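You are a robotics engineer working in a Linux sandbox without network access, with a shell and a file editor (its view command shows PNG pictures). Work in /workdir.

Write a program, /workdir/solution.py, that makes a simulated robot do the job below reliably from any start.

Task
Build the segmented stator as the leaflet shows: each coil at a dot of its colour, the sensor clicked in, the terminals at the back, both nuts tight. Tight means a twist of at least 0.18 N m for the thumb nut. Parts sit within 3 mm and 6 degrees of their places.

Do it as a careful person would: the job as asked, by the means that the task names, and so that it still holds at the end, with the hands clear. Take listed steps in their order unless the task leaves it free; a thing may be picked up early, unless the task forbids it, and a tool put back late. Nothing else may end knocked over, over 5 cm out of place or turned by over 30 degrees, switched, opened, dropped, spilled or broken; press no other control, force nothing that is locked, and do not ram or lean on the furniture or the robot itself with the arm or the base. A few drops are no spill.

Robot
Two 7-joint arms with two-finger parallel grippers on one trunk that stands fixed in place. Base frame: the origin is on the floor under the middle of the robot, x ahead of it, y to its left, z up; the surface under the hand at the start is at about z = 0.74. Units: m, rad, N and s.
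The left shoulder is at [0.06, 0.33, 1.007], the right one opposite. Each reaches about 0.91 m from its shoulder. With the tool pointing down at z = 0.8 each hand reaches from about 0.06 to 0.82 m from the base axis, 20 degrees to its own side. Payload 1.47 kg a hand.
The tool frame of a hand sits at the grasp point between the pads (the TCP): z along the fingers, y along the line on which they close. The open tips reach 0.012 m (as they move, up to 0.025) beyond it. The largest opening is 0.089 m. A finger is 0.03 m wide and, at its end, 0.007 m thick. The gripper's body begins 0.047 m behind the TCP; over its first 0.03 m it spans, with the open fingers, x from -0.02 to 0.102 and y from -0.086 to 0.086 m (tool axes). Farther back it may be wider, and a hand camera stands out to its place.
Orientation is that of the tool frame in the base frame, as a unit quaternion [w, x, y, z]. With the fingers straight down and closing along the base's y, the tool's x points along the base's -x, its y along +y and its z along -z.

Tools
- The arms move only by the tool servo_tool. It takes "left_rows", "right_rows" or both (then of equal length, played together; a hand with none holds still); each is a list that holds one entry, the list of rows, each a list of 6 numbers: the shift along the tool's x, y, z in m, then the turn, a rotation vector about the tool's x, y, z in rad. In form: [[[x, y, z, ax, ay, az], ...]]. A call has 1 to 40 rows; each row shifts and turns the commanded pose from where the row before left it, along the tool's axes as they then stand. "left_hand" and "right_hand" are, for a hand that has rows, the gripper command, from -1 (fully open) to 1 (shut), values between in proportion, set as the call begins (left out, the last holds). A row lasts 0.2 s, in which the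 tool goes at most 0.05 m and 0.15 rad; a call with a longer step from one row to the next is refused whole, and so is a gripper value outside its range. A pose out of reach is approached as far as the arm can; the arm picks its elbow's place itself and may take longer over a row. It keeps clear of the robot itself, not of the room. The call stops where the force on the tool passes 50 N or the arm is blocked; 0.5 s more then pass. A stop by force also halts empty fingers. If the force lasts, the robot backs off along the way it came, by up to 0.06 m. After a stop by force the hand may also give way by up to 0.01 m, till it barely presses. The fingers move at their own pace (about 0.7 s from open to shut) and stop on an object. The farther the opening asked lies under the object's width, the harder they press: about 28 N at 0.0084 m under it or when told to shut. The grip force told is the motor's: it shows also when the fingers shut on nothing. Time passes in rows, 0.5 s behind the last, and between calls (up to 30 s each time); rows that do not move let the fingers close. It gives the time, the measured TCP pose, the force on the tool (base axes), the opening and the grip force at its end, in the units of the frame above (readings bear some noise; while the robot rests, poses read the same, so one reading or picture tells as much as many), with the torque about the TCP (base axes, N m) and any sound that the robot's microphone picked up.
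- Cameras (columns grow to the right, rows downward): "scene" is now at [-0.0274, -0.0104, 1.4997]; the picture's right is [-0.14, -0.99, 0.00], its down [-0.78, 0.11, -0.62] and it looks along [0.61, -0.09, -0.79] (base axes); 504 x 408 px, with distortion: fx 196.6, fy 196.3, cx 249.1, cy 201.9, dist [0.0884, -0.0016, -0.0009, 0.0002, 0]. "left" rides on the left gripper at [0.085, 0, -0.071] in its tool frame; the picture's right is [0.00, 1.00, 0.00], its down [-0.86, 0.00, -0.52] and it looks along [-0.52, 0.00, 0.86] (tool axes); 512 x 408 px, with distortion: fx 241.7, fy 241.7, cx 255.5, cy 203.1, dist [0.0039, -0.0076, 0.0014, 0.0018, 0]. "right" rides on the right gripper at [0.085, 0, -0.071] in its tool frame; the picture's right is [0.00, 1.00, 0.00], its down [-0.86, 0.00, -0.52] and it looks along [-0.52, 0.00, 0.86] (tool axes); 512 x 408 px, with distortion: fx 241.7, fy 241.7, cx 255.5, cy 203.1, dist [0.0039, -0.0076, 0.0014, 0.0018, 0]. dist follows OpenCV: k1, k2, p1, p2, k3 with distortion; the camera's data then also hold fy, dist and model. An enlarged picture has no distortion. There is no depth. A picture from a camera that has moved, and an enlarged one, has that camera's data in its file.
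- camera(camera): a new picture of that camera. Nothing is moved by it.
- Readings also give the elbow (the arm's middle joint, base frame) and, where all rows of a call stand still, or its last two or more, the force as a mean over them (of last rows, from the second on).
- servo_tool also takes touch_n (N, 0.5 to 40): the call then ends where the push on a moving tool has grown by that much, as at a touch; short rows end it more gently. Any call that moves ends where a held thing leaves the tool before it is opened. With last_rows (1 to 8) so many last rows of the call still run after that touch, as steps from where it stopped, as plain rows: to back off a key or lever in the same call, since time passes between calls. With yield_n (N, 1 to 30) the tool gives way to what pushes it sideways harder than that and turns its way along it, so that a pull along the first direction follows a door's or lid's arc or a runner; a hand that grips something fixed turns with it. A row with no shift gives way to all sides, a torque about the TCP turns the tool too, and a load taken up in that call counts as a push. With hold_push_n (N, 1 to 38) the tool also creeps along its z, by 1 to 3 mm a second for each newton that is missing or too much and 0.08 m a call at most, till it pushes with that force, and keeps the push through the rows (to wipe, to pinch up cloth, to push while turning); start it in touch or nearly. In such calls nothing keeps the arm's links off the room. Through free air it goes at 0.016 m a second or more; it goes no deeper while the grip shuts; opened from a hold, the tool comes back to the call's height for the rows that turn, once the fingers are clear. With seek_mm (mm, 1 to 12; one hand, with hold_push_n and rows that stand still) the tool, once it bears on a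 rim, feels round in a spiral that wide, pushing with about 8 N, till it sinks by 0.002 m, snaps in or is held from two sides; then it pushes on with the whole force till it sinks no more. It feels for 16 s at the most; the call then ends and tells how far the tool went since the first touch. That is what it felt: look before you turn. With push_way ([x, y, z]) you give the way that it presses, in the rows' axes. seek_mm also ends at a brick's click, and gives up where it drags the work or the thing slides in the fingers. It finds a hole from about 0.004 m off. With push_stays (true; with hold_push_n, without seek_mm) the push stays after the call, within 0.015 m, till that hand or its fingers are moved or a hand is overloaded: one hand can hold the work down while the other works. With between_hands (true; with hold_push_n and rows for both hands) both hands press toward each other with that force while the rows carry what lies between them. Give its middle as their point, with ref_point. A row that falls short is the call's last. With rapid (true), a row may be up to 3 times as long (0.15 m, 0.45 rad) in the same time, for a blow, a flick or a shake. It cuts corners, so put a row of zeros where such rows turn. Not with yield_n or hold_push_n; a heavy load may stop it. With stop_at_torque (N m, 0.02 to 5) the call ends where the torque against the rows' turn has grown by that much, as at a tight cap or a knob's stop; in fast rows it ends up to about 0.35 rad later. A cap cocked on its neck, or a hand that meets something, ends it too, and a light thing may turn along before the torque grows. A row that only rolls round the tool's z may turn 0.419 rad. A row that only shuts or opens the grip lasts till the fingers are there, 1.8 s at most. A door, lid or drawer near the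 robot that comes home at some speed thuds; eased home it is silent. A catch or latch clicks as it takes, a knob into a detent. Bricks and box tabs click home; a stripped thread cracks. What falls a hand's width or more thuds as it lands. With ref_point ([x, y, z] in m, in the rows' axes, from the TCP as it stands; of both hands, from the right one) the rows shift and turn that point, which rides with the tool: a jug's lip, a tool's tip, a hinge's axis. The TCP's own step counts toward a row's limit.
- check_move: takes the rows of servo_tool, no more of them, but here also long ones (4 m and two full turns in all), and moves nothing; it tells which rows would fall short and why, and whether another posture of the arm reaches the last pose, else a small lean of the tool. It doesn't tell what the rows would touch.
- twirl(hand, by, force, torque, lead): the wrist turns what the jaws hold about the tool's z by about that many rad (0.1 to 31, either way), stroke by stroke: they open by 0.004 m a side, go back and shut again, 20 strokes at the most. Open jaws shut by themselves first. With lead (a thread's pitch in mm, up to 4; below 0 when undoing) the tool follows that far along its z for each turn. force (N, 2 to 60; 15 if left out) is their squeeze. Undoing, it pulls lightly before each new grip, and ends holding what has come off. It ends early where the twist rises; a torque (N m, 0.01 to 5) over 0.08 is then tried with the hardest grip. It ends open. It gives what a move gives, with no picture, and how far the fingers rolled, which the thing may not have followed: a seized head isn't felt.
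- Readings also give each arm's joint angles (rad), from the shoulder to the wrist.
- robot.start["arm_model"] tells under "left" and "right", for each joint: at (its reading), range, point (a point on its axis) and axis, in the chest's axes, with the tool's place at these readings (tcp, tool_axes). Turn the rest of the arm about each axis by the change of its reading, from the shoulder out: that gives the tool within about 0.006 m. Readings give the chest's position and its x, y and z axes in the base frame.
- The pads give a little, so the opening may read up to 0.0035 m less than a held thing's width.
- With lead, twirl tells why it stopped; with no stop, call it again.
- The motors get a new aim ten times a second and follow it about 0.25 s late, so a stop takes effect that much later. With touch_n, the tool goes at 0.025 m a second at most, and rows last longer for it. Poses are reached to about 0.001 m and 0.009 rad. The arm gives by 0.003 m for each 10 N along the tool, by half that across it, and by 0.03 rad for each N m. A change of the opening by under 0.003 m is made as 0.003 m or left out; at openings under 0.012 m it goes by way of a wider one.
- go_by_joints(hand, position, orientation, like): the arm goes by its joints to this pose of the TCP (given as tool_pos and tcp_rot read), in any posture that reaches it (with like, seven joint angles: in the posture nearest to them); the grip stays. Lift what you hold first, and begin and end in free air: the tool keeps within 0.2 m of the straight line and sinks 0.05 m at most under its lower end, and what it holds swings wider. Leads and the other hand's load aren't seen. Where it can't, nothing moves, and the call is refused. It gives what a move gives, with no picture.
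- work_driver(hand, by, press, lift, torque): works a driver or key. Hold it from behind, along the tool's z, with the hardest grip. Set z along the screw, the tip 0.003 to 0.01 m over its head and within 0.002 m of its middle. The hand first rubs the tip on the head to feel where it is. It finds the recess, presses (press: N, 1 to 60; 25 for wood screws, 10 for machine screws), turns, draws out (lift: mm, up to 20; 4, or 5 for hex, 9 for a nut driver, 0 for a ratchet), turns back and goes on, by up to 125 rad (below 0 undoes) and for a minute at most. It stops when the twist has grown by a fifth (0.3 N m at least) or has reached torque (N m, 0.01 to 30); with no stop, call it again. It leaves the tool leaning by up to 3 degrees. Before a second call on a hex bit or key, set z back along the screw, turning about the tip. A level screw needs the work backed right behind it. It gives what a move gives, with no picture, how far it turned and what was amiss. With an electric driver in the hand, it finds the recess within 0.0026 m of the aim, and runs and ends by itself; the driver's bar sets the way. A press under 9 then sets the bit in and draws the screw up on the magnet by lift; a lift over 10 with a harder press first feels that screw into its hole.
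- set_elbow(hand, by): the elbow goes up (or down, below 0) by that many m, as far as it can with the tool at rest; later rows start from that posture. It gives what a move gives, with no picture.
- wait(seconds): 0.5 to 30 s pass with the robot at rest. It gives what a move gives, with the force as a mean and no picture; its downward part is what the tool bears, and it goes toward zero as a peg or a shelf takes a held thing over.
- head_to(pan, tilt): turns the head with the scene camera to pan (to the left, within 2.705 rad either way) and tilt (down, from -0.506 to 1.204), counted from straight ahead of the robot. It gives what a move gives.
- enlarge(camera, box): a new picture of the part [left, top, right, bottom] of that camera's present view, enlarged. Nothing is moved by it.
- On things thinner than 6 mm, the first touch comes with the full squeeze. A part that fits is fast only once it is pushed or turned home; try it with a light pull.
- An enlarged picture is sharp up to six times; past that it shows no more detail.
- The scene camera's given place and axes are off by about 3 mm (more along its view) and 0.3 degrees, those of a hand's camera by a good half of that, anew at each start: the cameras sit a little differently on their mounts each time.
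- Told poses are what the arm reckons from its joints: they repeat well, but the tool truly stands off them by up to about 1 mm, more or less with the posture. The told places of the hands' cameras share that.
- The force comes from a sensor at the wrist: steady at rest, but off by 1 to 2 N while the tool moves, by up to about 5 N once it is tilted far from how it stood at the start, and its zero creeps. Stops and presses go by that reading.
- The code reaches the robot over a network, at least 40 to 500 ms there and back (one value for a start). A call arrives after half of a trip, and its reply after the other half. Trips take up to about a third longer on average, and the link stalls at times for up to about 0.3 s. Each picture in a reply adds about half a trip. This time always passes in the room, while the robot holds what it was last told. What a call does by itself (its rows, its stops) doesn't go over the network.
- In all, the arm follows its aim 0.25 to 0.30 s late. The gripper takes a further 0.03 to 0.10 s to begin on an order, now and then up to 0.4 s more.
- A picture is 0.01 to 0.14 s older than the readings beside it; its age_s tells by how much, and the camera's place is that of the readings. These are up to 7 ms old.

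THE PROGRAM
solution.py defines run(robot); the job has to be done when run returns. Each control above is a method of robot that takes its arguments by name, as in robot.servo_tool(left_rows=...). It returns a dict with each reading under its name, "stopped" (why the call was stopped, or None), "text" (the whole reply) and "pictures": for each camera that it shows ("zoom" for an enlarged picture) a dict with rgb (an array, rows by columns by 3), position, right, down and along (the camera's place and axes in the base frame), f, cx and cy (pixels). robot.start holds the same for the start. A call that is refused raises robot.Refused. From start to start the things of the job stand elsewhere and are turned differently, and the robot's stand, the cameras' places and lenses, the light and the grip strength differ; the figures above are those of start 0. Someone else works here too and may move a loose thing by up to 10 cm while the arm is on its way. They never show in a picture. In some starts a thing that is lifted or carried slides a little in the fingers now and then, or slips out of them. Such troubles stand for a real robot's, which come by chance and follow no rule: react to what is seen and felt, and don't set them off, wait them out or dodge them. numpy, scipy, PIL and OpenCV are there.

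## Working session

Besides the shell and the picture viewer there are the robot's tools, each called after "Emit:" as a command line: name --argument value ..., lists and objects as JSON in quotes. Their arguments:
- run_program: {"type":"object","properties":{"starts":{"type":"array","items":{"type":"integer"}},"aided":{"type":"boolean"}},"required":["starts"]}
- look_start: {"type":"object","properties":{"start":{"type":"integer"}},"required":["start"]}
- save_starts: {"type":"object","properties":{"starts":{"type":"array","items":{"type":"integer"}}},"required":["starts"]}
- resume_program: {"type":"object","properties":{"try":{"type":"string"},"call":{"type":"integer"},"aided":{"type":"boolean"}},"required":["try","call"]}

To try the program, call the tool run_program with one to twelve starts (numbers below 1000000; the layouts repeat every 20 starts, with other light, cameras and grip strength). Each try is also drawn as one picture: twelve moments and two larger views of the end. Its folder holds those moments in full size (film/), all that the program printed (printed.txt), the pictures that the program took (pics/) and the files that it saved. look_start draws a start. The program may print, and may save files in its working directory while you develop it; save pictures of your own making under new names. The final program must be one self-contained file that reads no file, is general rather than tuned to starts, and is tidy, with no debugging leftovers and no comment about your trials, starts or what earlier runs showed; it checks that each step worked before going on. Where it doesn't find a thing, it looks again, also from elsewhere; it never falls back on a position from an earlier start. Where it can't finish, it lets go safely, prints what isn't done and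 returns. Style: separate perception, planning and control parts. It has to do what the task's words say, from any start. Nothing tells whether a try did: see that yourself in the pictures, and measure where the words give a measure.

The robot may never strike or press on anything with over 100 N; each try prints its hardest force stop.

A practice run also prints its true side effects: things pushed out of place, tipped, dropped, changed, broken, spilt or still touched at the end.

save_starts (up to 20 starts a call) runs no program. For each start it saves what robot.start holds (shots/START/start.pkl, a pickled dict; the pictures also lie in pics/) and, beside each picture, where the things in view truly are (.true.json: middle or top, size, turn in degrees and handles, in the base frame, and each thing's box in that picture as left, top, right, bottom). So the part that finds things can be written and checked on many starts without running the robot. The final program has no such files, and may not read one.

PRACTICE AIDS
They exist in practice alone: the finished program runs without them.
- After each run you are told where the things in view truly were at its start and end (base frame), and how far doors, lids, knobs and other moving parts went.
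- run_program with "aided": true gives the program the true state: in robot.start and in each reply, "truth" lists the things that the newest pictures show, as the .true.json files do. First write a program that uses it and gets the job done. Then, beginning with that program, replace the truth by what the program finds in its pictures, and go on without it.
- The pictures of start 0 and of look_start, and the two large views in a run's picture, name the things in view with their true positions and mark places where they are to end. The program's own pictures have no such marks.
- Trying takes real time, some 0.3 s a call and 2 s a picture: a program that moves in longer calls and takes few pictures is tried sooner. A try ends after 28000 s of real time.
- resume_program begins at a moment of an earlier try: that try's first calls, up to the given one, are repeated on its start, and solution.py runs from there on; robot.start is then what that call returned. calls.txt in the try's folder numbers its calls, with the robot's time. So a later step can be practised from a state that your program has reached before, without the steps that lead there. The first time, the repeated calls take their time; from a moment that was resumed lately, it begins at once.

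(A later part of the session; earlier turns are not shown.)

```bash
cd /workdir && cat src/a_head.py src/b_shapes.py
```

```text
"""Builds the segmented stator of the leaflet with two arms.

The file has five parts: shapes of the things, perception, planning, control
and the steps of the job. Lengths are in m, angles in rad, forces in N. A pose
is a 4 x 4 matrix in the base frame, and `a_in_b` is the pose of a in b's frame.
"""
import itertools
from dataclasses import dataclass, replace
from functools import cached_property, lru_cache, partial

import cv2
import numpy as np
from scipy import ndimage
from scipy.optimize import least_squares
from scipy.spatial import ConvexHull, KDTree
from scipy.spatial.transform import Rotation

MM = 0.001
DEG = np.pi / 180
X, Y, UP = np.eye(3)
norm = np.linalg.norm
inv = np.linalg.inv


class Trouble(Exception):
    """A step did not work; the text says what was seen or felt."""


def pose(place=(0, 0, 0), turn=(0, 0, 0)):
    """Pose from a place and a rotation vector or matrix."""
    matrix = np.eye(4)
    turn = np.asarray(turn, float)
    matrix[:3, :3] = turn if turn.ndim == 2 else cv2.Rodrigues(turn)[0]
    matrix[:3, 3] = place
    return matrix


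def shift(x=0.0, y=0.0, z=0.0):
    return pose((x, y, z))


def spin(x=0.0, y=0.0, z=0.0):
    return pose(turn=(x, y, z))


def level(place, yaw=0.0):
    return pose(place, (0, 0, yaw))


def raised(frame, height):
    return shift(z=height) @ frame


def carry(frame, points):
    return np.asarray(points, float) @ frame[:3, :3].T + frame[:3, 3]


def turn_of(frame):
    return Rotation.from_matrix(frame[:3, :3]).as_rotvec()


def yaw_of(frame):
    return np.arctan2(frame[1, 0] - frame[0, 1], frame[0, 0] + frame[1, 1])


def tilt_of(frame):
    return np.arccos(np.clip(frame[2, 2], -1, 1))


def unit(vector):
    return vector / np.maximum(norm(vector, axis=-1, keepdims=True), 1e-12)


def wrap(angle):
    return (angle + np.pi) % (2 * np.pi) - np.pi


def apart(a, b):
    """Level distance between two poses."""
    return norm(a[:2, 3] - b[:2, 3])


def heading(angle):
    return np.array([np.cos(angle), np.sin(angle), 0.0])


def all_round(step):
    return np.arange(0, 2 * np.pi - 1e-6, step)


def pointing(way):
    """A turn that brings z to a way."""
    return spin(z=np.arctan2(way[1], way[0])) @ spin(y=np.arctan2(norm(way[:2]), way[2]))


def tilts(step, widest):
    """Turns that bring z to all ways up to an angle from straight up, about a step apart."""
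    return [spin(z=yaw) @ spin(y=tilt) for tilt in np.arange(0, widest + 1e-6, step)
            for yaw in all_round(2 * np.pi / max(1, round(2 * np.pi * np.sin(tilt) / step)))]


def circle(radius, z=0.0, count=48, centre=(0, 0), start=0.0, end=2 * np.pi):
    angles = start + (end - start) * (np.arange(count) + 0.5) / count
    return np.c_[centre[0] + radius * np.cos(angles), centre[1] + radius * np.sin(angles), np.full(count, z)]


def lattice(*axes):
    return np.stack(np.meshgrid(*axes, indexing="ij"), -1).reshape(-1, len(axes)).astype(float)


DOWN = spin(y=np.pi)


# =============================================================================
# Shapes of the things and of the hand
# =============================================================================

class Shape:
    """Convex solids, points on their surfaces, and the edges and the skin that a picture can show.

    An edge point is a row of 12 numbers: its place, the edge's way and the
    normals of the two faces that meet there. `roughness` is how far a true
    edge may lie from it. A point of the skin is a place and a normal.
    """

    def __init__(self, roughness=0.35 * MM):
        self.roughness = roughness
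        self.solids = []
        self.points = np.zeros((0, 3))
        self.edges = np.zeros((0, 12))
        self.skin = np.zeros((0, 6))

    def add_points(self, points):
        points = np.vstack([self.points, points])
        self.points = points[np.unique(np.round(points / (1.5 * MM)), axis=0, return_index=True)[1]]
        return self

    def solid(self, corners, spacing=None, joint=np.zeros(3)):
        """Adds a convex solid; with a spacing, it is looked for. Its face toward `joint` sits flush on another solid."""
        hull = ConvexHull(corners)
        self.solids.append(planes_of(corners))
        points, rows = [corners[hull.vertices]], [self.edges]
        for face, neighbours in enumerate(hull.neighbors):
            for other in neighbours[neighbours > face]:
                first, second = sorted(hull.equations[[face, other], :3], key=lambda normal: normal @ joint)
                a, b = corners[np.intersect1d(hull.simplices[face], hull.simplices[other])]
                points.append(np.linspace(a, b, int(norm(b - a) / (3 * MM)) + 2))
                if spacing and first @ second < 0.9999:
                    second = unit(0.1 * joint - first) if second @ joint > 0.99 else second
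                    count = int(round(norm(b - a) / spacing + 0.2))
                    for along in (np.arange(count) + 0.5) / max(count, 1):
                        rows.append(np.r_[a + along * (b - a), unit(b - a), first, second][None])
        self.edges = np.vstack(rows)
        if spacing:
            self.skin = np.vstack([self.skin, skin_of(hull)])
        return self.add_points(np.vstack(points))

    def wall(self, line, low, high, inward=False):
        """Adds the edges of an upright wall along a line that runs to the left round the thing."""
        ways = unit(np.gradient(line, axis=0, edge_order=2))
        sides = np.cross(ways, UP) * (-1 if inward else 1)
        for z, face in ((high, UP), (low, -UP)):
            if z is not None:
                places = np.c_[line[:, :2], np.full(len(line), z)]
                self.edges = np.vstack([self.edges, np.c_[places, ways, np.tile(face, (len(line), 1)), sides]])
                self.add_points(places)
        return self

    @cached_property
    def hull(self):
        return planes_of(self.points)

    def lowest(self, frame):
        return carry(frame, self.points)[:, 2].min()


def planes_of(corners):
    return np.unique(ConvexHull(corners).equations.round(6), axis=0)


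def skin_of(hull):
    """Places and normals on a hull, evenly scattered."""
    triangles, random = hull.points[hull.simplices], np.random.default_rng(0)
    areas = np.cumsum(norm(np.cross(triangles[:, 1] - triangles[:, 0], triangles[:, 2] - triangles[:, 0]), axis=1)) / 2
    faces = np.searchsorted(areas, np.arange(0, areas[-1], 2 * MM ** 2))
    return np.c_[np.einsum("ni,nij->nj", random.dirichlet((1, 1, 1), len(faces)), triangles[faces]), hull.equations[faces, :3]]


def prism(outline, *heights):
    return np.array([(x, y, z) for z in heights for x, y in outline], float)


def lathe(*profile, centre=(0, 0), count=32):
    return np.vstack([circle(radius, z, count, centre) for radius, z in profile])


def mirrored(*half):
    return list(half) + [(x, -y) for x, y in half if y]


# The housing's frame is in the middle of its rim, x toward the back.
ROUGH_TABLE_Z = 0.74
RIM_HEIGHT = 48 * MM
DOT_RADIUS, DOT_SIZE = 56.7 * MM, 3 * MM
SLOT_ANGLES = (15 + 30 * np.arange(12)) * DEG
PLATE_TOP, SLOT_FLOOR, MANDREL_TOP = -40 * MM, -36 * MM, -12 * MM
STUD_RADIUS, STUD_TOP = 66 * MM, 52 * MM
SOCKET = np.array([-69.3, 0.0, 0.0]) * MM

# A coil's frame is in its middle, x toward its wide back.
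COIL_HALF, COIL_LENGTH, COIL_RADIUS = 26 * MM, 24 * MM, 39.5 * MM

# A ring's frame is in the middle of its top, with the ears on y.
RING_OUTER, RING_INNER = 55.8 * MM, 38.05 * MM
RING_THICKNESS = {"black": 5 * MM, "red": 5 * MM, "yellow": 5 * MM, "blue": 5 * MM, "grey": 6 * MM}
RING_TOPS = dict(zip(RING_THICKNESS, SLOT_FLOOR + 2 * COIL_HALF + np.cumsum(list(RING_THICKNESS.values()))))
TERMINALS = {"red": 30 * DEG, "yellow": 0.0, "blue": -30 * DEG}

# The frames of the nut and the sensor are in the middle of what is gripped, z up.
NUT_RADIUS, NUT_HALF, NUT_FOOT = 12.8 * MM, 5 * MM, 11 * MM
THREAD_PITCH, THREAD_START = 1 * MM, STUD_TOP + NUT_FOOT - 4.2 * MM
SENSOR_RADIUS, SENSOR_HALF, SENSOR_TIP = 6.9 * MM, 10.75 * MM, 28 * MM
PIN_CORNERS = lathe((1.9 * MM, -SENSOR_TIP), (1.9 * MM, -SENSOR_HALF), count=12)
POST_RADIUS, POST_HEIGHT = 7 * MM, 24 * MM


def housing_shape():
    """The housing on its plate, and the leaflet's stand behind it."""
    shape = Shape()
    shape.add_points(lattice(np.arange(-80, 81, 4), np.arange(-80, 81, 4), [-40]) * MM)
    shape.add_points(lattice([190], np.arange(-160, 161, 6), np.arange(-48, 200, 6)) * MM)
    shape.add_points(lathe(*[(r * MM, 0) for r in (52, 56, 60)], *[(61 * MM, -z * MM) for z in range(4, 40, 4)], count=120))
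    shape.add_points(lathe(*[(r * MM, MANDREL_TOP) for r in range(3, 28, 4)], count=48))
    for angle in all_round(30 * DEG):
        ends = [radius * heading(angle + side * 15 * DEG)[:2] for radius in (54 * MM, 61 * MM) for side in (-1, 1)]
        shape.solid(prism(ends, PLATE_TOP, 0))
    shape.solid(lathe((8.7 * MM, PLATE_TOP), (8.7 * MM, 0), centre=SOCKET, count=16))
    for centre in ((0, STUD_RADIUS), (0, -STUD_RADIUS)):
        shape.solid(lathe((8 * MM, PLATE_TOP), (8 * MM, 0), centre=centre, count=16))
        shape.solid(lathe((3.2 * MM, 0), (3.2 * MM, STUD_TOP), centre=centre, count=12))
    for centre in lattice([-70 * MM, 70 * MM], [-70 * MM, 70 * MM]):
        shape.add_points(circle(4 * MM, PLATE_TOP + 5 * MM, 8, centre))
    return shape


def coil_shape():
    """Painted caps, flanges and a label round the bare shoe, yoke and winding."""
    shoe = mirrored((-12.0, 6.4), (-9.85, 6.85))
    shoe_end = mirrored((-11.2, 5.9), (-9.85, 6.1))
    yoke = mirrored((4.95, 11.7), (10.3, 13.1), (11.6, 6.5), (12.0, 0))
    yoke_end = mirrored((5.25, 10.9), (9.8, 12.3), (10.8, 6.3), (11.2, 0))
    shape = Shape()
    for wide, narrow in ((shoe, shoe_end), (yoke, yoke_end)):
        shape.solid(np.vstack([prism(wide, 17.3, 25.2), prism(narrow, 26)]) * MM, 1.2 * MM, -UP)
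        shape.solid(np.vstack([prism(wide, -19, -25.2), prism(narrow, -26)]) * MM, 1.2 * MM, UP)
        shape.solid(prism(wide, -19, 17.3) * MM)
    for flange in (mirrored((-9.85, 6.9), (-9.0, 7.2)), mirrored((4.05, 10.45), (4.95, 10.75))):
        shape.solid(prism(flange, -25.6, 25.6) * MM, 2 * MM)
    shape.solid(prism(mirrored((-6.5, 5.45), (1.5, 7.55)), 24.7, 25.2) * MM, 1.2 * MM)
    winding, winding_end = mirrored((-8.3, 6.2), (3.9, 9.2)), mirrored((-8.3, 3.5), (3.9, 5.5))
    return shape.solid(np.vstack([prism(winding, -20, 20), prism(winding_end, -24, 24)]) * MM)


def hoop_shape():
    """A ring without its ears."""
    return Shape().wall(circle(RING_OUTER, 0, 72), -5 * MM, 0).wall(circle(RING_INNER, 0, 60), -5 * MM, 0, inward=True)


def lug_angles(colour):
    """Where a ring has its ears and its terminal."""
    return np.sort([-90 * DEG, 90 * DEG] + ([TERMINALS[colour]] if colour in TERMINALS else []))


def ring_shape(colour):
    wall = (0.2 * MM - RING_THICKNESS[colour], -0.6 * MM)
    shape, lugs = Shape().wall(circle(RING_INNER, 0, 60), *wall, inward=True), lug_angles(colour)
    for start, end in zip(lugs, [*lugs[1:], lugs[0] + 2 * np.pi]):
        shape.wall(circle(RING_OUTER, 0, int((end - start) / 0.06), (0, 0), start + 0.19, end - 0.19), *wall)
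    shape.add_points(lathe((43 * MM, 0), (49 * MM, 0), (RING_OUTER, 0), count=90))
    for side in (-1, 1):
        centre = (0, side * STUD_RADIUS)
        shape.wall(circle(9.35 * MM, 0, 26, centre, side * np.pi / 2 - 2.0, side * np.pi / 2 + 2.0), *wall)
        shape.wall(circle(3.9 * MM, 0, 16, centre), *wall, inward=True)
    if colour in TERMINALS:
        centre = STUD_RADIUS * heading(TERMINALS[colour])
        shape.solid(lathe((7.2 * MM, wall[0]), (7.2 * MM, wall[1]), centre=centre, count=16))
        shape.solid(lathe((5.3 * MM, 0), (5.3 * MM, 13 * MM), centre=centre, count=16))
        shape.solid(lathe((3.5 * MM, 0), (3.5 * MM, 24 * MM), centre=centre, count=8))
    return shape


def nut_shape():
    shape = Shape(0.55 * MM).solid(lathe((NUT_RADIUS, -NUT_HALF), (NUT_RADIUS, NUT_HALF), count=96), 0.9 * MM)
    shape.solid(lathe((6.5 * MM, -NUT_FOOT), (6.5 * MM, -NUT_HALF), count=24), 1.5 * MM)
    return shape.wall(circle(3.3 * MM, 0, 32), None, NUT_HALF, inward=True)


def sensor_shape():
    radius, half = SENSOR_RADIUS, SENSOR_HALF
    body = lathe((radius - MM, -half), (radius, MM - half), (radius, half - MM), (radius - MM, half))
    return Shape().solid(body, 1.2 * MM).solid(PIN_CORNERS)


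def finger_reach(width):
    """How far the finger tips stand beyond the TCP at an opening."""
    return np.sqrt((55 * MM) ** 2 - (width / 2 - 9 * MM) ** 2) - 29.85 * MM


@dataclass
class HandShape:
    """The hand in the tool frame; its last solid is the camera."""
    corners: np.ndarray
    solids: list


@lru_cache(maxsize=None)
def hand_shape(width):
    half, tip = width / 2 / MM, finger_reach(width) / MM
    finger = [lattice((-15, 15), (half, half + 7), (tip - 43, tip)),
              lattice((-8, 8), (half + 7, half + 13.5), (tip - 50, tip - 6)),
              lattice((-15, 15), (half + 3, half + 19), (tip - 72, tip - 39)),
              np.vstack([lattice((-10, 10), (half + 7, half + 19), (tip - 42,)),
                         lattice((-10, 10), (half + 7, min(half + 54, 87)), (tip - 66, tip - 80))])]
    body = [np.vstack([lattice((-24, 24), (-54, 54), (-47,)), lattice((-38, 38), (-56, 56), (-150,))]),
            lattice((-45, 45), (-45, 45), (-340, -150)),
            lattice((64, 104), (-19, 19), (-125, -66))]
    parts = [corners * (1, side, 1) * MM for corners in finger for side in (1, -1)] + [corners * MM for corners in body]
    return HandShape(np.vstack(parts), [planes_of(corners) for corners in parts])


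@dataclass(eq=False)
class Grasp:
    """The tool's pose in a thing's frame, the width there and its cost.

    `fitting` tells whether the thing can be fitted in this grasp, and `spare`
    how far short of their place the fingers may stop and still hold it.
    """
    tool: np.ndarray
    width: float
    cost: float
    fitting: bool
    spare: float


def pinch(tips, way, across, width, cost=0.0, fitting=True, spare=2.8 * MM):
    """Both grasps that bring the middle of the finger tips to a point."""
    way = unit(np.asarray(way, float))
    tool = pose(np.asarray(tips) - way * finger_reach(width), np.c_[np.cross(across, way), across, way])
    return [Grasp(tool @ spin(z=roll), width, cost, fitting, spare) for roll in (0, np.pi)]


def leaning(side, angle):
    """The way of a hand that comes from a thing's top and leans toward a side."""
    return -np.cos(angle) * UP - np.sin(angle) * np.asarray(side, float)


def cornered(corner, way, side):
    """Where the middle of leaning finger tips is when their corner on a side is at a point."""
    return corner - 15 * MM * unit(np.round(side - (side @ way) * way, 9))


def coil_grasps():
    """From the top to fit it, from a flank to stand it up, end to end to roll it over, and by the flanks for want of room."""
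    grasps = []
    for aside in (0, 3, -3, 6, -6):
        grasps += pinch((0, aside * MM, COIL_HALF - 9 * MM), -UP, X, COIL_LENGTH, abs(aside) / 10)
    for flank, (twist, depth) in itertools.product((1, -1), ((8, 5.4), (0, 2.2))):
        across, side = heading(-flank * twist * DEG), flank * heading((90 - flank * twist) * DEG)
        for lean, height in itertools.product((45, 55, 35, 20, 70, 90, 110, 125, 135, 160), (4, 15, -8)):
            way = leaning(side, lean * DEG)
            cost = 5 + abs(lean % 90 - 45) / 30 * (lean != 90) + abs(height - 2) / 15 + (depth < 3)
            grasps += pinch(cornered((height * UP - depth * side) * MM, way, -side), way, across, COIL_LENGTH, cost, False, 1.5 * MM)
    for angle, depth, aside in itertools.product(all_round(15 * DEG) + 7.5 * DEG, (7, 2, -2.5), (0, 5, -5)):
        way = heading(angle)
        grasps += pinch((depth * way + aside * np.cross(UP, way)) * MM, way, UP, 2 * COIL_HALF, 6 + (7 - depth) / 6 + abs(aside) / 8, False)
    for way, tips, width in ((X, 10.5, 26), (X, 4, 20.5), (X, -3, 16), (-X, -2, 26)):
        for lean, height in itertools.product((90, 70, 110), (0, 10, -10)):
            tilted = leaning(-way, lean * DEG)
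            corner = (tips * X + height * UP) * MM
            grasps += pinch(cornered(corner, tilted, way), tilted, Y, width * MM, 10 + abs(lean - 90) / 10 + abs(height) / 10, False)
    return grasps


def ring_grasps(colour):
    grasps = []
    width = RING_OUTER - np.sqrt(RING_INNER ** 2 - (15 * MM) ** 2)
    for angle in all_round(15 * DEG):
        out, along = heading(angle), heading(angle + np.pi / 2)
        if np.abs(wrap(angle - lug_angles(colour))).min() > 29 * DEG:
            middle = (RING_OUTER - width / 2) * out
            for depth in (5.0, 4.2):
                grasps += pinch(middle - depth * MM * UP, -UP, out, width, 5.0 - depth, spare=(depth - 3.3) * MM)
            for side, lean in itertools.product((along, -along), (25, 50)):
                way = leaning(side, lean * DEG)
                grasps += pinch(cornered(middle + 4 * MM * side - 11 * MM * UP, way, -UP), way, out, width - MM, 6 + lean / 25, False)
    return grasps


def nut_grasps():
    grasps = []
    for angle, depth in itertools.product(all_round(30 * DEG)[:6], (4, 0)):
        grasps += pinch(-depth * MM * UP, -UP, heading(angle), 2 * NUT_RADIUS, (4 - depth) / 4)
    for angle in all_round(30 * DEG):
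        side, across = heading(angle), heading(angle + np.pi / 2)
        for lean in (20, 45, 90, 180):
            way = leaning(side, lean * DEG)
            grasps += pinch(4 * MM * way, way, across, 2 * NUT_RADIUS, 6 + lean / 45, False)
        way = leaning(side, 125 * DEG)
        grasps += pinch(cornered(3.8 * MM * UP, way, UP), way, across, 2 * NUT_RADIUS, 9, False)
    return grasps


def sensor_grasps():
    grasps = []
    for angle in all_round(30 * DEG)[:6]:
        grasps += pinch(-2 * MM * UP, -UP, heading(angle), 2 * SENSOR_RADIUS)
    for lean, along, depth in itertools.product((45, 55, 35, 90, 135), (2, -3, 7, -8, 12), (5.4, 3.5)):
        way = leaning(X, lean * DEG)
        corner = np.array([-depth, 0, along]) * MM
        tips = corner if lean == 90 else cornered(corner, way, -X)
        cost = 1 + abs(lean - 45) / 15 + abs(along - 2) / 5 + (5.4 - depth) / 2
        grasps += pinch(tips, way, Y, 2 * SENSOR_RADIUS, cost, lean < 60 and abs(along - 2) < 6)
    for along in (19, -19):
        grasps += pinch(np.array([-5.4, 0, along]) * MM, -X, Y, 2 * SENSOR_RADIUS, 9, False)
    return grasps + pinch(np.array([-5.0, 0, -28]) * MM, -X, Y, 4 * MM, 10, False)


@dataclass(eq=False)
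class Kind:
    """A sort of part.

    `rests` are the turns in which it can lie, from the handiest one on, and
    `heart` is the middle of its paint.
    """
    name: str
    paint: str
    shape: Shape
    grasps: list
    rests: list
    count: int = 1
    heart: tuple = (0, 0, 0)
    round: bool = False
    hollow: bool = False

    def resting(self, rest, place, yaw):
        """Its pose on a level surface at a place."""
        return level(np.asarray(place) - self.shape.lowest(rest) * UP, yaw) @ rest


def make_kinds():
    on_side = [spin(x=side * np.pi / 2) @ spin(z=side * 16.3 * DEG) for side in (1, -1)] + [spin(y=np.pi / 2)]
    coil, grasps = coil_shape(), coil_grasps()
    coils = {colour: Kind(f"{colour} coil", colour, coil, grasps, [np.eye(4)] + on_side, 4, (MM, 0, 23 * MM))
             for colour in ("red", "yellow", "blue")}
    rings = {colour: Kind(f"{colour} ring", colour, ring_shape(colour), ring_grasps(colour), [np.eye(4)], hollow=True)
             for colour in RING_THICKNESS}
    sensor = Kind("sensor", "green", sensor_shape(), sensor_grasps(), [spin(y=-np.pi / 2), np.eye(4)], round=True)
    nut = Kind("thumb nut", "brass", nut_shape(), nut_grasps(), [spin(y=-a * DEG) for a in (0, 43, 70, 180)], 2, round=True)
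    return coils, rings, sensor, nut


COILS, RINGS, SENSOR, NUT = make_kinds()
HOUSING, HOOP, PIN = housing_shape(), hoop_shape(), Shape().solid(PIN_CORNERS, MM)
POST = Shape().solid(lathe((POST_RADIUS, -POST_HEIGHT), (POST_RADIUS, 0), count=16), 2 * MM)
```

```bash
cd /workdir && cat src/e_kin.py src/f_plan.py
```

```text
# =============================================================================
# Planning: reach, room for the hand, grasps and places to put things down
# =============================================================================

class Kinematics:
    """One arm's joints, from the model that the robot gives at the start; `barred` are poses that it did not get to."""

    def __init__(self, start, name):
        model = start["arm_model"][name]
        chest = pose(start["chest position"], np.array(start["chest axes"], float).T)
        self.rest = np.array(model["at"])
        self.low, self.high = np.array(model["range"]).T
        self.points = carry(chest, model["point"])
        self.axes = unit(np.array(model["axis"]) @ chest[:3, :3].T)
        axes = Rotation.from_matrix(np.array(model["tool_axes"]).T).as_matrix()
        self.tool = chest @ pose(model["tcp"], axes)
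        self.shoulder = self.points[0]
        self.other_shoulder = carry(chest, start["arm_model"]["left" if name == "right" else "right"]["point"][0])
        self.solved, self.barred = {}, []

    def chain(self, joints):
        """The tool's pose, and each joint's point and axis."""
        frame, points, axes = np.eye(4), [], []
        for point, axis, change in zip(self.points, self.axes, joints - self.rest):
            points.append(carry(frame, point))
            axes.append(frame[:3, :3] @ axis)
            turn = cv2.Rodrigues(axis * change)[0]
            frame = frame @ pose(point - turn @ point, turn)
        return frame @ self.tool, np.array(points), np.array(axes)

    def solve(self, target):
        """Joints for a pose with the elbow up, or None if it is out of reach."""
        key = np.rint(target * 1e4).astype(int).tobytes()
        if key not in self.solved:
            self.solved[key] = self.iterate(target)
        return self.solved[key]

    def iterate(self, target):
        offset = target[:3, 3] - 0.2 * target[:3, 2] - self.shoulder
        if norm(offset) > 0.78:
            return None
        azimuth = np.arctan2(offset[1], offset[0]) * self.axes[0, 2]
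        joints = np.array([azimuth, 0.2, 0.0, 1.9, 0.0, 1.0, 0.0])
        roll = (inv(self.chain(joints)[0]) @ target)
        joints[6] = yaw_of(roll) * np.sign(self.axes[6] @ self.tool[:3, 2])
        free = [0, 1, 3, 4, 5, 6]
        for _ in range(40):
            tool, points, axes = self.chain(joints)
            error = np.r_[target[:3, 3] - tool[:3, 3], 0.3 * turn_of(target @ inv(tool))]
            if norm(error) < 2e-4:
                break
            jacobian = np.c_[np.cross(axes, tool[:3, 3] - points), 0.3 * axes].T[:, free]
            step = np.linalg.solve(jacobian.T @ jacobian + 2e-5 * np.eye(6), jacobian.T @ error)
            joints[free] += step * min(1.0, 0.5 / np.abs(step).max())
        else:
            return None
        joints[6] = wrap(joints[6])
        return joints if self.leeway(joints) > 0.03 else None

    def leeway(self, joints):
        """How far the joints are from their stops, and the elbow from being stretched."""
        return min((joints - self.low).min(), ((self.high - joints) * (1, 1, 1, 2.5, 1, 1, 1)).min(), (joints[3] - 0.3) / 3)

    def stretched(self, target):
        return norm(target[:3, 3] - 0.3 * target[:3, 2] - self.shoulder) > 0.715

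    def keeps_clear(self, target):
        """Whether the hand and the wrist at a pose keep off the two arms' columns and off the poses that are barred."""
        hand, wrist = carry(target, hand_shape(0.06).corners * (1, 1, 0.7))[:, :2], carry(target, -0.25 * UP)[:2]
        return (norm(hand - self.other_shoulder[:2], axis=1).min() > 0.135 and norm(wrist - self.other_shoulder[:2]) > 0.2
                and norm(hand - self.shoulder[:2], axis=1).min() > 0.09
                and not any(apart(target, each) < 0.03 and norm(target[:3, :3] - each[:3, :3]) < 0.35 for each in self.barred))

    def reaches(self, *targets, leeway=0.15):
        return all(self.keeps_clear(each) and self.solve(each) is not None and self.leeway(self.solve(each)) > leeway for each in targets)

    @staticmethod
    def nearest_yaws(tool):
        """Yaws for a hand that points down, from that of a pose outward."""
        yaw = np.arctan2(-tool[0, 1], tool[1, 1])
        return yaw + np.array(sorted(np.arange(-150, 181, 30), key=abs)) * DEG

    def way_between(self, start, end):
        """Poses along a swing of the joints between two poses, at an evenly changing height."""
        first, last = self.solve(start), self.solve(end)
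        if first is None or last is None:
            return [end]
        length = max(norm(end[:3, 3] - start[:3, 3]) / 0.032, np.abs(last - first)[[0, 4, 5, 6]].max() / 0.12)
        count = int(length) + 2
        steps = np.minimum(1, np.minimum(np.arange(1, count + 1), np.arange(count, 0, -1)) / 2)
        poses = []
        for share in (np.cumsum(steps) / steps.sum())[:-1]:
            frame = self.chain(first + share * (last - first))[0]
            frame[2, 3] = start[2, 3] + share * (end[2, 3] - start[2, 3])
            poses.append(frame)
        return poses + [end]


# Heights over the bench: over everything on it, and over the loose parts alone.
CRUISE, SKIM = 120 * MM, 62 * MM
RELEASE = 5 * MM
RAIL_HEIGHT, TRAY_HEIGHT = 14 * MM, 4 * MM


def clearance(tool, width, points):
    """About how far the hand at a pose keeps from some points."""
    local = carry(inv(tool), points)
    hand = hand_shape(round(width, 4))
    local = local[np.all((local > hand.corners.min(axis=0) - 0.01) & (local < hand.corners.max(axis=0) + 0.01), axis=1)]
    if not len(local):
        return 0.01
    return min((local @ planes[:, :3].T + planes[:, 3]).max(axis=1).min() for planes in hand.solids)


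def hand_bottom(tool, width):
    return carry(tool, hand_shape(round(width, 4)).corners)[:, 2].min()


def stays_over(tool, width, floor):
    """Whether the hand at a pose comes from above, by 18 degrees at least, and keeps over a height."""
    return tool[2, 2] < -0.3 and hand_bottom(tool, width) > floor + 0.6 * MM


def crowding(room):
    return max(0.0, 4 * MM - room) / (1.5 * MM)


def firm(picks):
    return [pick for pick in picks if pick[2] < 10]


def likeness(tool, other):
    """From 1 for two poses of the fingers that are the same to 0."""
    off = inv(tool) @ other
    return np.exp(-(norm(off[:3, 3]) / (25 * MM)) ** 2 - (2 - off[2, 2] - abs(off[1, 1])) / 0.07)


def rail_risk(height):
    """The cost of finger tips at a height by a ring: they are safe over the rack's rails, or where the ring hangs below them."""
    return 0.0 if height > RAIL_HEIGHT - 1.5 * MM else 0.5 + abs(height - 6 * MM) / (2 * MM)


@dataclass
class Seat:
    """The poses that a thing may end in, and three heights over them.

    At `entry` it first meets anything, up to `drop` it may be let go for want
    of room, and up to `proud` it counts as in if it stops there twice.
    """
    frames: list
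    entry: float = 0.0
    drop: float = 2 * MM
    proud: float = 3 * MM
    final: bool = True

    def holding(self, thing):
        """The pose that a thing has all but fallen into, or None."""
        for frame in self.frames:
            off = inv(frame) @ thing.frame
            turn = tilt_of(off) if thing.kind.round else norm(turn_of(off))
            if norm(off[:2, 3]) < 3 * MM and abs(off[2, 3]) < self.proud and turn < 6 * DEG:
                return frame
        return None


def bench_seat(kind, rest, spot):
    """The seat for a thing that is to lie in some way at a spot; on its side, its top is toward the robot."""
    frames = [upright_first(kind, kind.resting(rest, spot, yaw)) for yaw in all_round(30 * DEG)]
    return Seat([frame for frame in frames if frame[0, 2] < 0.1], entry=8 * MM, drop=12 * MM, proud=16 * MM, final=False)


@dataclass(eq=False)
class Held:
    """A thing in a hand."""
    kind: Kind
    in_tool: np.ndarray
    width: float

    @property
    def sag(self):
        """How much lower it may hang if it has turned in the fingers."""
        return 0.12 * norm(carry(self.in_tool, self.kind.shape.points), axis=1).max()


@dataclass
class Plan:
    """Which arm takes a thing how, and where it brings it."""
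    arm: str
    grasp: Grasp
    opening: float
    seat: Seat
    cost: float


class Planner:
    def __init__(self, bench, kinematics):
        self.bench, self.kinematics = bench, kinematics

    def cruising(self, arm, tool, width, held=None):
        """The pose over a tool's pose in which the hand and its load pass over everything; far out, the hand leans to get there."""
        kinematics = self.kinematics[arm]
        axis = unit(np.cross(tool[:3, 3] - kinematics.shoulder, UP))
        for lean in (0, 5 * DEG, 10 * DEG):
            over = pose(tool[:3, 3], (spin(*lean * axis) @ tool)[:3, :3])
            bottom = hand_bottom(over, width)
            if held:
                bottom = min(bottom, held.kind.shape.lowest(over @ held.in_tool) - held.sag)
            over = raised(over, max(0.0, self.bench.table_z + CRUISE - bottom))
            if not kinematics.stretched(over):
                break
        return over

    def carrying(self, poses, held):
        """The poses of a way, each as low as lets the hand and its load pass, so that a thing that slips has not far to fall."""
        tall = self.bench.obstacles()
        tall = tall[tall[:, 2] > self.bench.table_z + SKIM - 10 * MM]
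        load = carry(held.in_tool, held.kind.shape.points)

        def lift(points, reach):
            near = KDTree(points[:, :2]).query(tall[:, :2], distance_upper_bound=reach)[0] < reach
            floor = np.clip(tall[near, 2].max(initial=0) + 10 * MM - self.bench.table_z, SKIM, CRUISE)
            return self.bench.table_z + floor - points[:, 2].min()

        corners = hand_shape(round(held.width, 4)).corners
        heights = np.array([tool[2, 3] + max(lift(carry(tool, load), 22 * MM) + held.sag, lift(carry(tool, corners), 80 * MM))
                            for tool in poses])
        heights = ndimage.maximum_filter1d(heights, 3)
        slopes = 25 * MM * np.abs(np.subtract.outer(range(len(poses)), range(len(poses))))
        return [raised(tool, height - tool[2, 3]) for tool, height in zip(poses, (heights - slopes).max(axis=1))]

    def passes_high(self, arm, joints, target, width):
        """Whether the hand stays over everything when the joints go evenly to a pose."""
        kinematics = self.kinematics[arm]
        last = kinematics.solve(target)
        return last is not None and all(hand_bottom(kinematics.chain(between)[0], width) > self.bench.table_z + CRUISE - 5 * MM
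                                        for between in np.linspace(joints, last, 12))

    def picks(self, thing, without=None, fitting=False):
        """The grasps that have room at a thing where it lies, each with its opening and cost; the cheapest first."""
        bench, picks = self.bench, []
        points = bench.obstacles(without or thing)
        points = points[norm(points - thing.frame[:3, 3], axis=1) < 0.38]
        floor = np.clip(thing.points[:, 2].min(), bench.table_z, bench.table_z + (0 if thing.kind.hollow else TRAY_HEIGHT))
        for grasp in thing.kind.grasps:
            tool = thing.frame @ grasp.tool
            if fitting > grasp.fitting or not stays_over(tool, grasp.width, floor):
                continue
            misses = sum(likeness(tool, miss) for miss in bench.misses)
            cost = grasp.cost + 5 * misses
            if thing.kind.hollow:
                cost += rail_risk(hand_bottom(tool, grasp.width + 10 * MM) - bench.table_z)
            for spare, dislike in ((10 * MM, 0), (6 * MM, 1.5)) if misses < 2.5 else ():
                room = min(clearance(raised(tool, 2 * MM), grasp.width + spare, points), clearance(tool, grasp.width, points) + 2 * MM)
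                if room > 2 * MM and stays_over(tool, grasp.width + spare, floor):
                    picks.append((grasp, grasp.width + spare, cost + dislike + crowding(room)))
                    break
        return sorted(picks, key=lambda pick: pick[2])

    def release_height(self, tool, width, drop, points):
        """How far over a pose the hand has to let go for want of room, and its cost; or None."""
        for height in np.arange(0, drop + 0.1 * MM, 0.5 * MM):
            above = raised(tool, height)
            if not stays_over(above, width, self.bench.table_z) or clearance(above, width, points) < 0.7 * MM:
                continue
            room = clearance(raised(above, 3 * MM), width + RELEASE, points)
            if room > 1.5 * MM:
                return height, crowding(room) + height / (8 * MM)
        return None

    def placings(self, arm, held, seat, without=None, leeway=0.15):
        """The ways to bring a held thing to a seat: the thing's pose, the height to let go at, and the cost."""
        points = self.bench.obstacles(without)
        points = points[norm(points - seat.frames[0][:3, 3], axis=1) < 0.38]
        for frame in seat.frames:
            tool = frame @ inv(held.in_tool)
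            if not stays_over(tool, held.width, self.bench.table_z - seat.drop):
                continue
            if self.kinematics[arm].reaches(tool, self.cruising(arm, tool, held.width, held), leeway=leeway):
                release = self.release_height(tool, held.width, seat.drop, points)
                if release:
                    yield frame, *release

    def direct(self, thing, seat, arms, picks):
        """The best plan that brings a thing to a seat in one grasp, or None; the first arm is liked best."""
        best, floor = None, self.bench.table_z - seat.drop
        for grasp, opening, cost in picks:
            tool = thing.frame @ grasp.tool
            held = Held(thing.kind, inv(grasp.tool), grasp.width)
            suits = grasp.fitting >= seat.final and any(stays_over(frame @ grasp.tool, grasp.width, floor) for frame in seat.frames)
            for order, arm in enumerate(arms if suits else []):
                if best and cost + 2 * order >= best.cost - 0.2:
                    continue
                if self.kinematics[arm].reaches(tool, self.cruising(arm, tool, opening)):
                    for _, _, more in self.placings(arm, held, seat, thing):
                        if best is None or cost + 2 * order + more < best.cost:
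                            best = Plan(arm, grasp, opening, seat, cost + 2 * order + more)
        return best

    def free_spots(self, kind, without=None):
        """Places with room for a thing and the fingers: bare ones, those near the housing first, then those that its like have left."""
        bench = self.bench
        obstacles = bench.obstacles(without)[:, :2]
        free = bench.bare.copy()
        cells = np.round((obstacles - bench.cells[0, 0, :2]) / 0.005).astype(int)
        free[tuple(cells[np.all((cells >= 0) & (cells < free.shape), axis=1)].T)] = False
        room = ndimage.distance_transform_edt(free) * 0.005
        size = norm(kind.shape.points, axis=1).max()
        cost = norm(bench.cells - bench.housing[:3, 3] * (1, 1, 0) + 0.1 * X, axis=2) - 3 * np.minimum(room, size + 0.03)
        cost[(room < size + 0.005) | (bench.cells[..., 0] > bench.housing[0, 3] + 0.1)] = np.inf
        spots = []
        while np.isfinite(cost).any() and len(spots) < 5:
            spots.append(bench.cells[np.unravel_index(cost.argmin(), cost.shape)] + bench.table_z * UP)
            cost[norm(bench.cells[..., :2] - spots[-1][:2], axis=2) < 0.07] = np.inf
        left = [np.r_[thing.frame[:2, 3], thing.points[:, 2].min()] for thing in bench.vacated
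                if thing.kind.hollow == kind.hollow and thing.kind.round == kind.round]
        gaps = [norm(obstacles - spot[:2], axis=1).min() for spot in left]
        return spots + [left[number] for number in np.argsort(gaps)[::-1][:4] if gaps[number] > size + 2 * MM]

    def spare_seats(self, kind, rests, without=None):
        """Seats on the bench for a thing, lying in each of some ways in turn."""
        return (bench_seat(kind, rest, spot) for rest, spot in itertools.product(rests, self.free_spots(kind, without)))

    def place_aside(self, arm, held):
        """A seat on the bench that a held thing can be brought to, or None."""
        seats = self.spare_seats(held.kind, held.kind.rests)
        return next((seat for seat in seats if any(self.placings(arm, held, seat, leeway=0.05))), None)

    def first_plan(self, thing, seats, arms, picks):
        """The plan that brings a thing to the first of some seats that it can be brought to, or None."""
        return next(filter(None, (self.direct(thing, seat, arms, picks) for seat in seats)), None) if picks else None

    def plan(self, thing, seat, arms):
        """A plan to a seat, or else to a place on the bench from which the thing gets on; in a firm grasp if there is one."""
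        picks = self.picks(thing)
        plans = (self.first_plan(thing, itertools.chain([seat], self.stopovers(thing, seat, arms, some)), arms, some)
                 for some in (firm(picks), picks))
        return next(filter(None, plans), None)

    def stopovers(self, thing, seat, arms, picks):
        """Seats on the bench from which the next grasp brings a thing to its seat, or else lays it in a handier way."""
        kind, spots = thing.kind, self.free_spots(thing.kind, thing)
        for (number, rest), spot in itertools.product(enumerate(kind.rests), spots):
            spare = bench_seat(kind, rest, spot)
            if self.direct(thing, spare, arms, picks):
                onward = [seat] + [bench_seat(kind, handier, spot) for handier in kind.rests[:number]]
                moved = [Thing(kind, frame, 1.0) for frame in spare.frames]
                yield replace(spare, frames=[each.frame for each in moved
                                             if self.first_plan(each, onward, arms, firm(self.picks(each, thing, not number)))])

    def clearing(self, thing, arms):
        """A plan that takes a thing out of the way, or None."""
        return self.first_plan(thing, self.spare_seats(thing.kind, thing.kind.rests), arms, self.picks(thing))

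    def viewpoints(self, arm, mount, point, distance, pitches, askew=0.0):
        """Poses in reach from which a hand's camera looks at a point, or past it toward the arm's easy reach; the likeliest first."""
        kinematics = self.kinematics[arm]
        azimuth = np.arctan2(*(point - kinematics.shoulder)[1::-1])
        point = point + askew * heading(azimuth) * np.sign(0.45 - norm((point - kinematics.shoulder)[:2]))
        for pitch, turn in itertools.product(pitches, (1.6, -1.6, 0.7, -0.7, 2.4, -2.4, 3.1)):
            tool = spin(z=azimuth + turn) @ DOWN @ spin(y=pitch)
            tool[:3, 3] = point - carry(tool @ mount, distance * UP)
            tool = raised(tool, max(0.0, self.bench.table_z + CRUISE + 0.015 - hand_bottom(tool, 0.088)))
            behind = self.bench.housing is not None and tool[0, 3] > self.bench.housing[0, 3] + 0.09
            if not behind and kinematics.reaches(tool):
                yield tool

    def downright(self, arm, tips, like, width):
        """Poses in reach with the finger tips pointing down at a point, from those turned most like a pose."""
        kinematics = self.kinematics[arm]
        tools = (level(tips + finger_reach(width) * UP, yaw) @ DOWN for yaw in kinematics.nearest_yaws(like))
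        return (tool for tool in tools if kinematics.reaches(tool, self.cruising(arm, tool, width), leeway=0.05))

    def inspection_poses(self, arm, mount, thing, plan):
        """A pose beside a thing and one over it, from which the fingers hide as little as may be."""
        kinematics = self.kinematics[arm]
        tool = thing.frame @ plan.grasp.tool
        if tool[2, 2] > -0.95:
            tool = next(self.downright(arm, thing.frame[:3, 3], tool, plan.opening), tool)
        over = self.cruising(arm, tool, plan.opening)
        inward = unit((kinematics.shoulder - over[:3, 3]) * (1, 1, 0))
        asides = [shift(*(0.07 * carry(spin(z=turn * DEG), inward) + 0.01 * UP)) @ over for turn in (0, 45, -45, 90, -90, 180)]
        points = thing.frame[:3, 3] + circle(max(0.04, norm(thing.kind.shape.points, axis=1).max()))

        def hidden(aside):
            local = carry(inv(aside), points)
            seen = carry(inv(mount), local)
            outside = np.any(np.abs(seen[:, :2]) > seen[:, 2:] * (1.0, 0.8), axis=1)
            return round(5 * np.mean(outside | hidden_by(hand_shape(round(plan.opening, 4)).solids[:-2], mount[:3, 3], local)))

        return sorted(filter(kinematics.reaches, asides), key=hidden)[:1] + [over]

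    def views_round(self, arm, mount, point, distance, count):
        """Poses from which a hand's camera looks at a point from sides as far apart as its reach allows."""
        for askew in (0.0, 0.05, 0.1):
            poses = list(self.viewpoints(arm, mount, point, distance, (0.0, 0.3), askew))
            if len(poses) > count:
                break
        return self.spread(arm, poses, count, lambda a, b: apart(a @ mount, b @ mount))

    def calibration_poses(self, arm, mount, count):
        """Views of the housing that differ as much as the arm's reach allows."""
        poses = [tool for distance, pitches in ((0.19, (0.0, 0.3)), (0.27, (0.5, 0.0, -0.25)))
                 for tool in self.viewpoints(arm, mount, self.bench.housing[:3, 3], distance, pitches)]
        return self.spread(arm, poses, count, lambda a, b: norm(turn_of(inv(a) @ b)) + 6 * abs(a[2, 3] - b[2, 3]))

    def spread(self, arm, poses, count, difference):
        """Some of the poses that differ much from one another, in the order in which the wrist rolls through them."""
        chosen = poses[:1]
        while 0 < len(chosen) < min(count, len(poses)):
            chosen.append(max(poses, key=lambda tool: min(difference(tool, each) for each in chosen)))
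        return sorted(chosen, key=lambda tool: self.kinematics[arm].solve(tool)[6])
```

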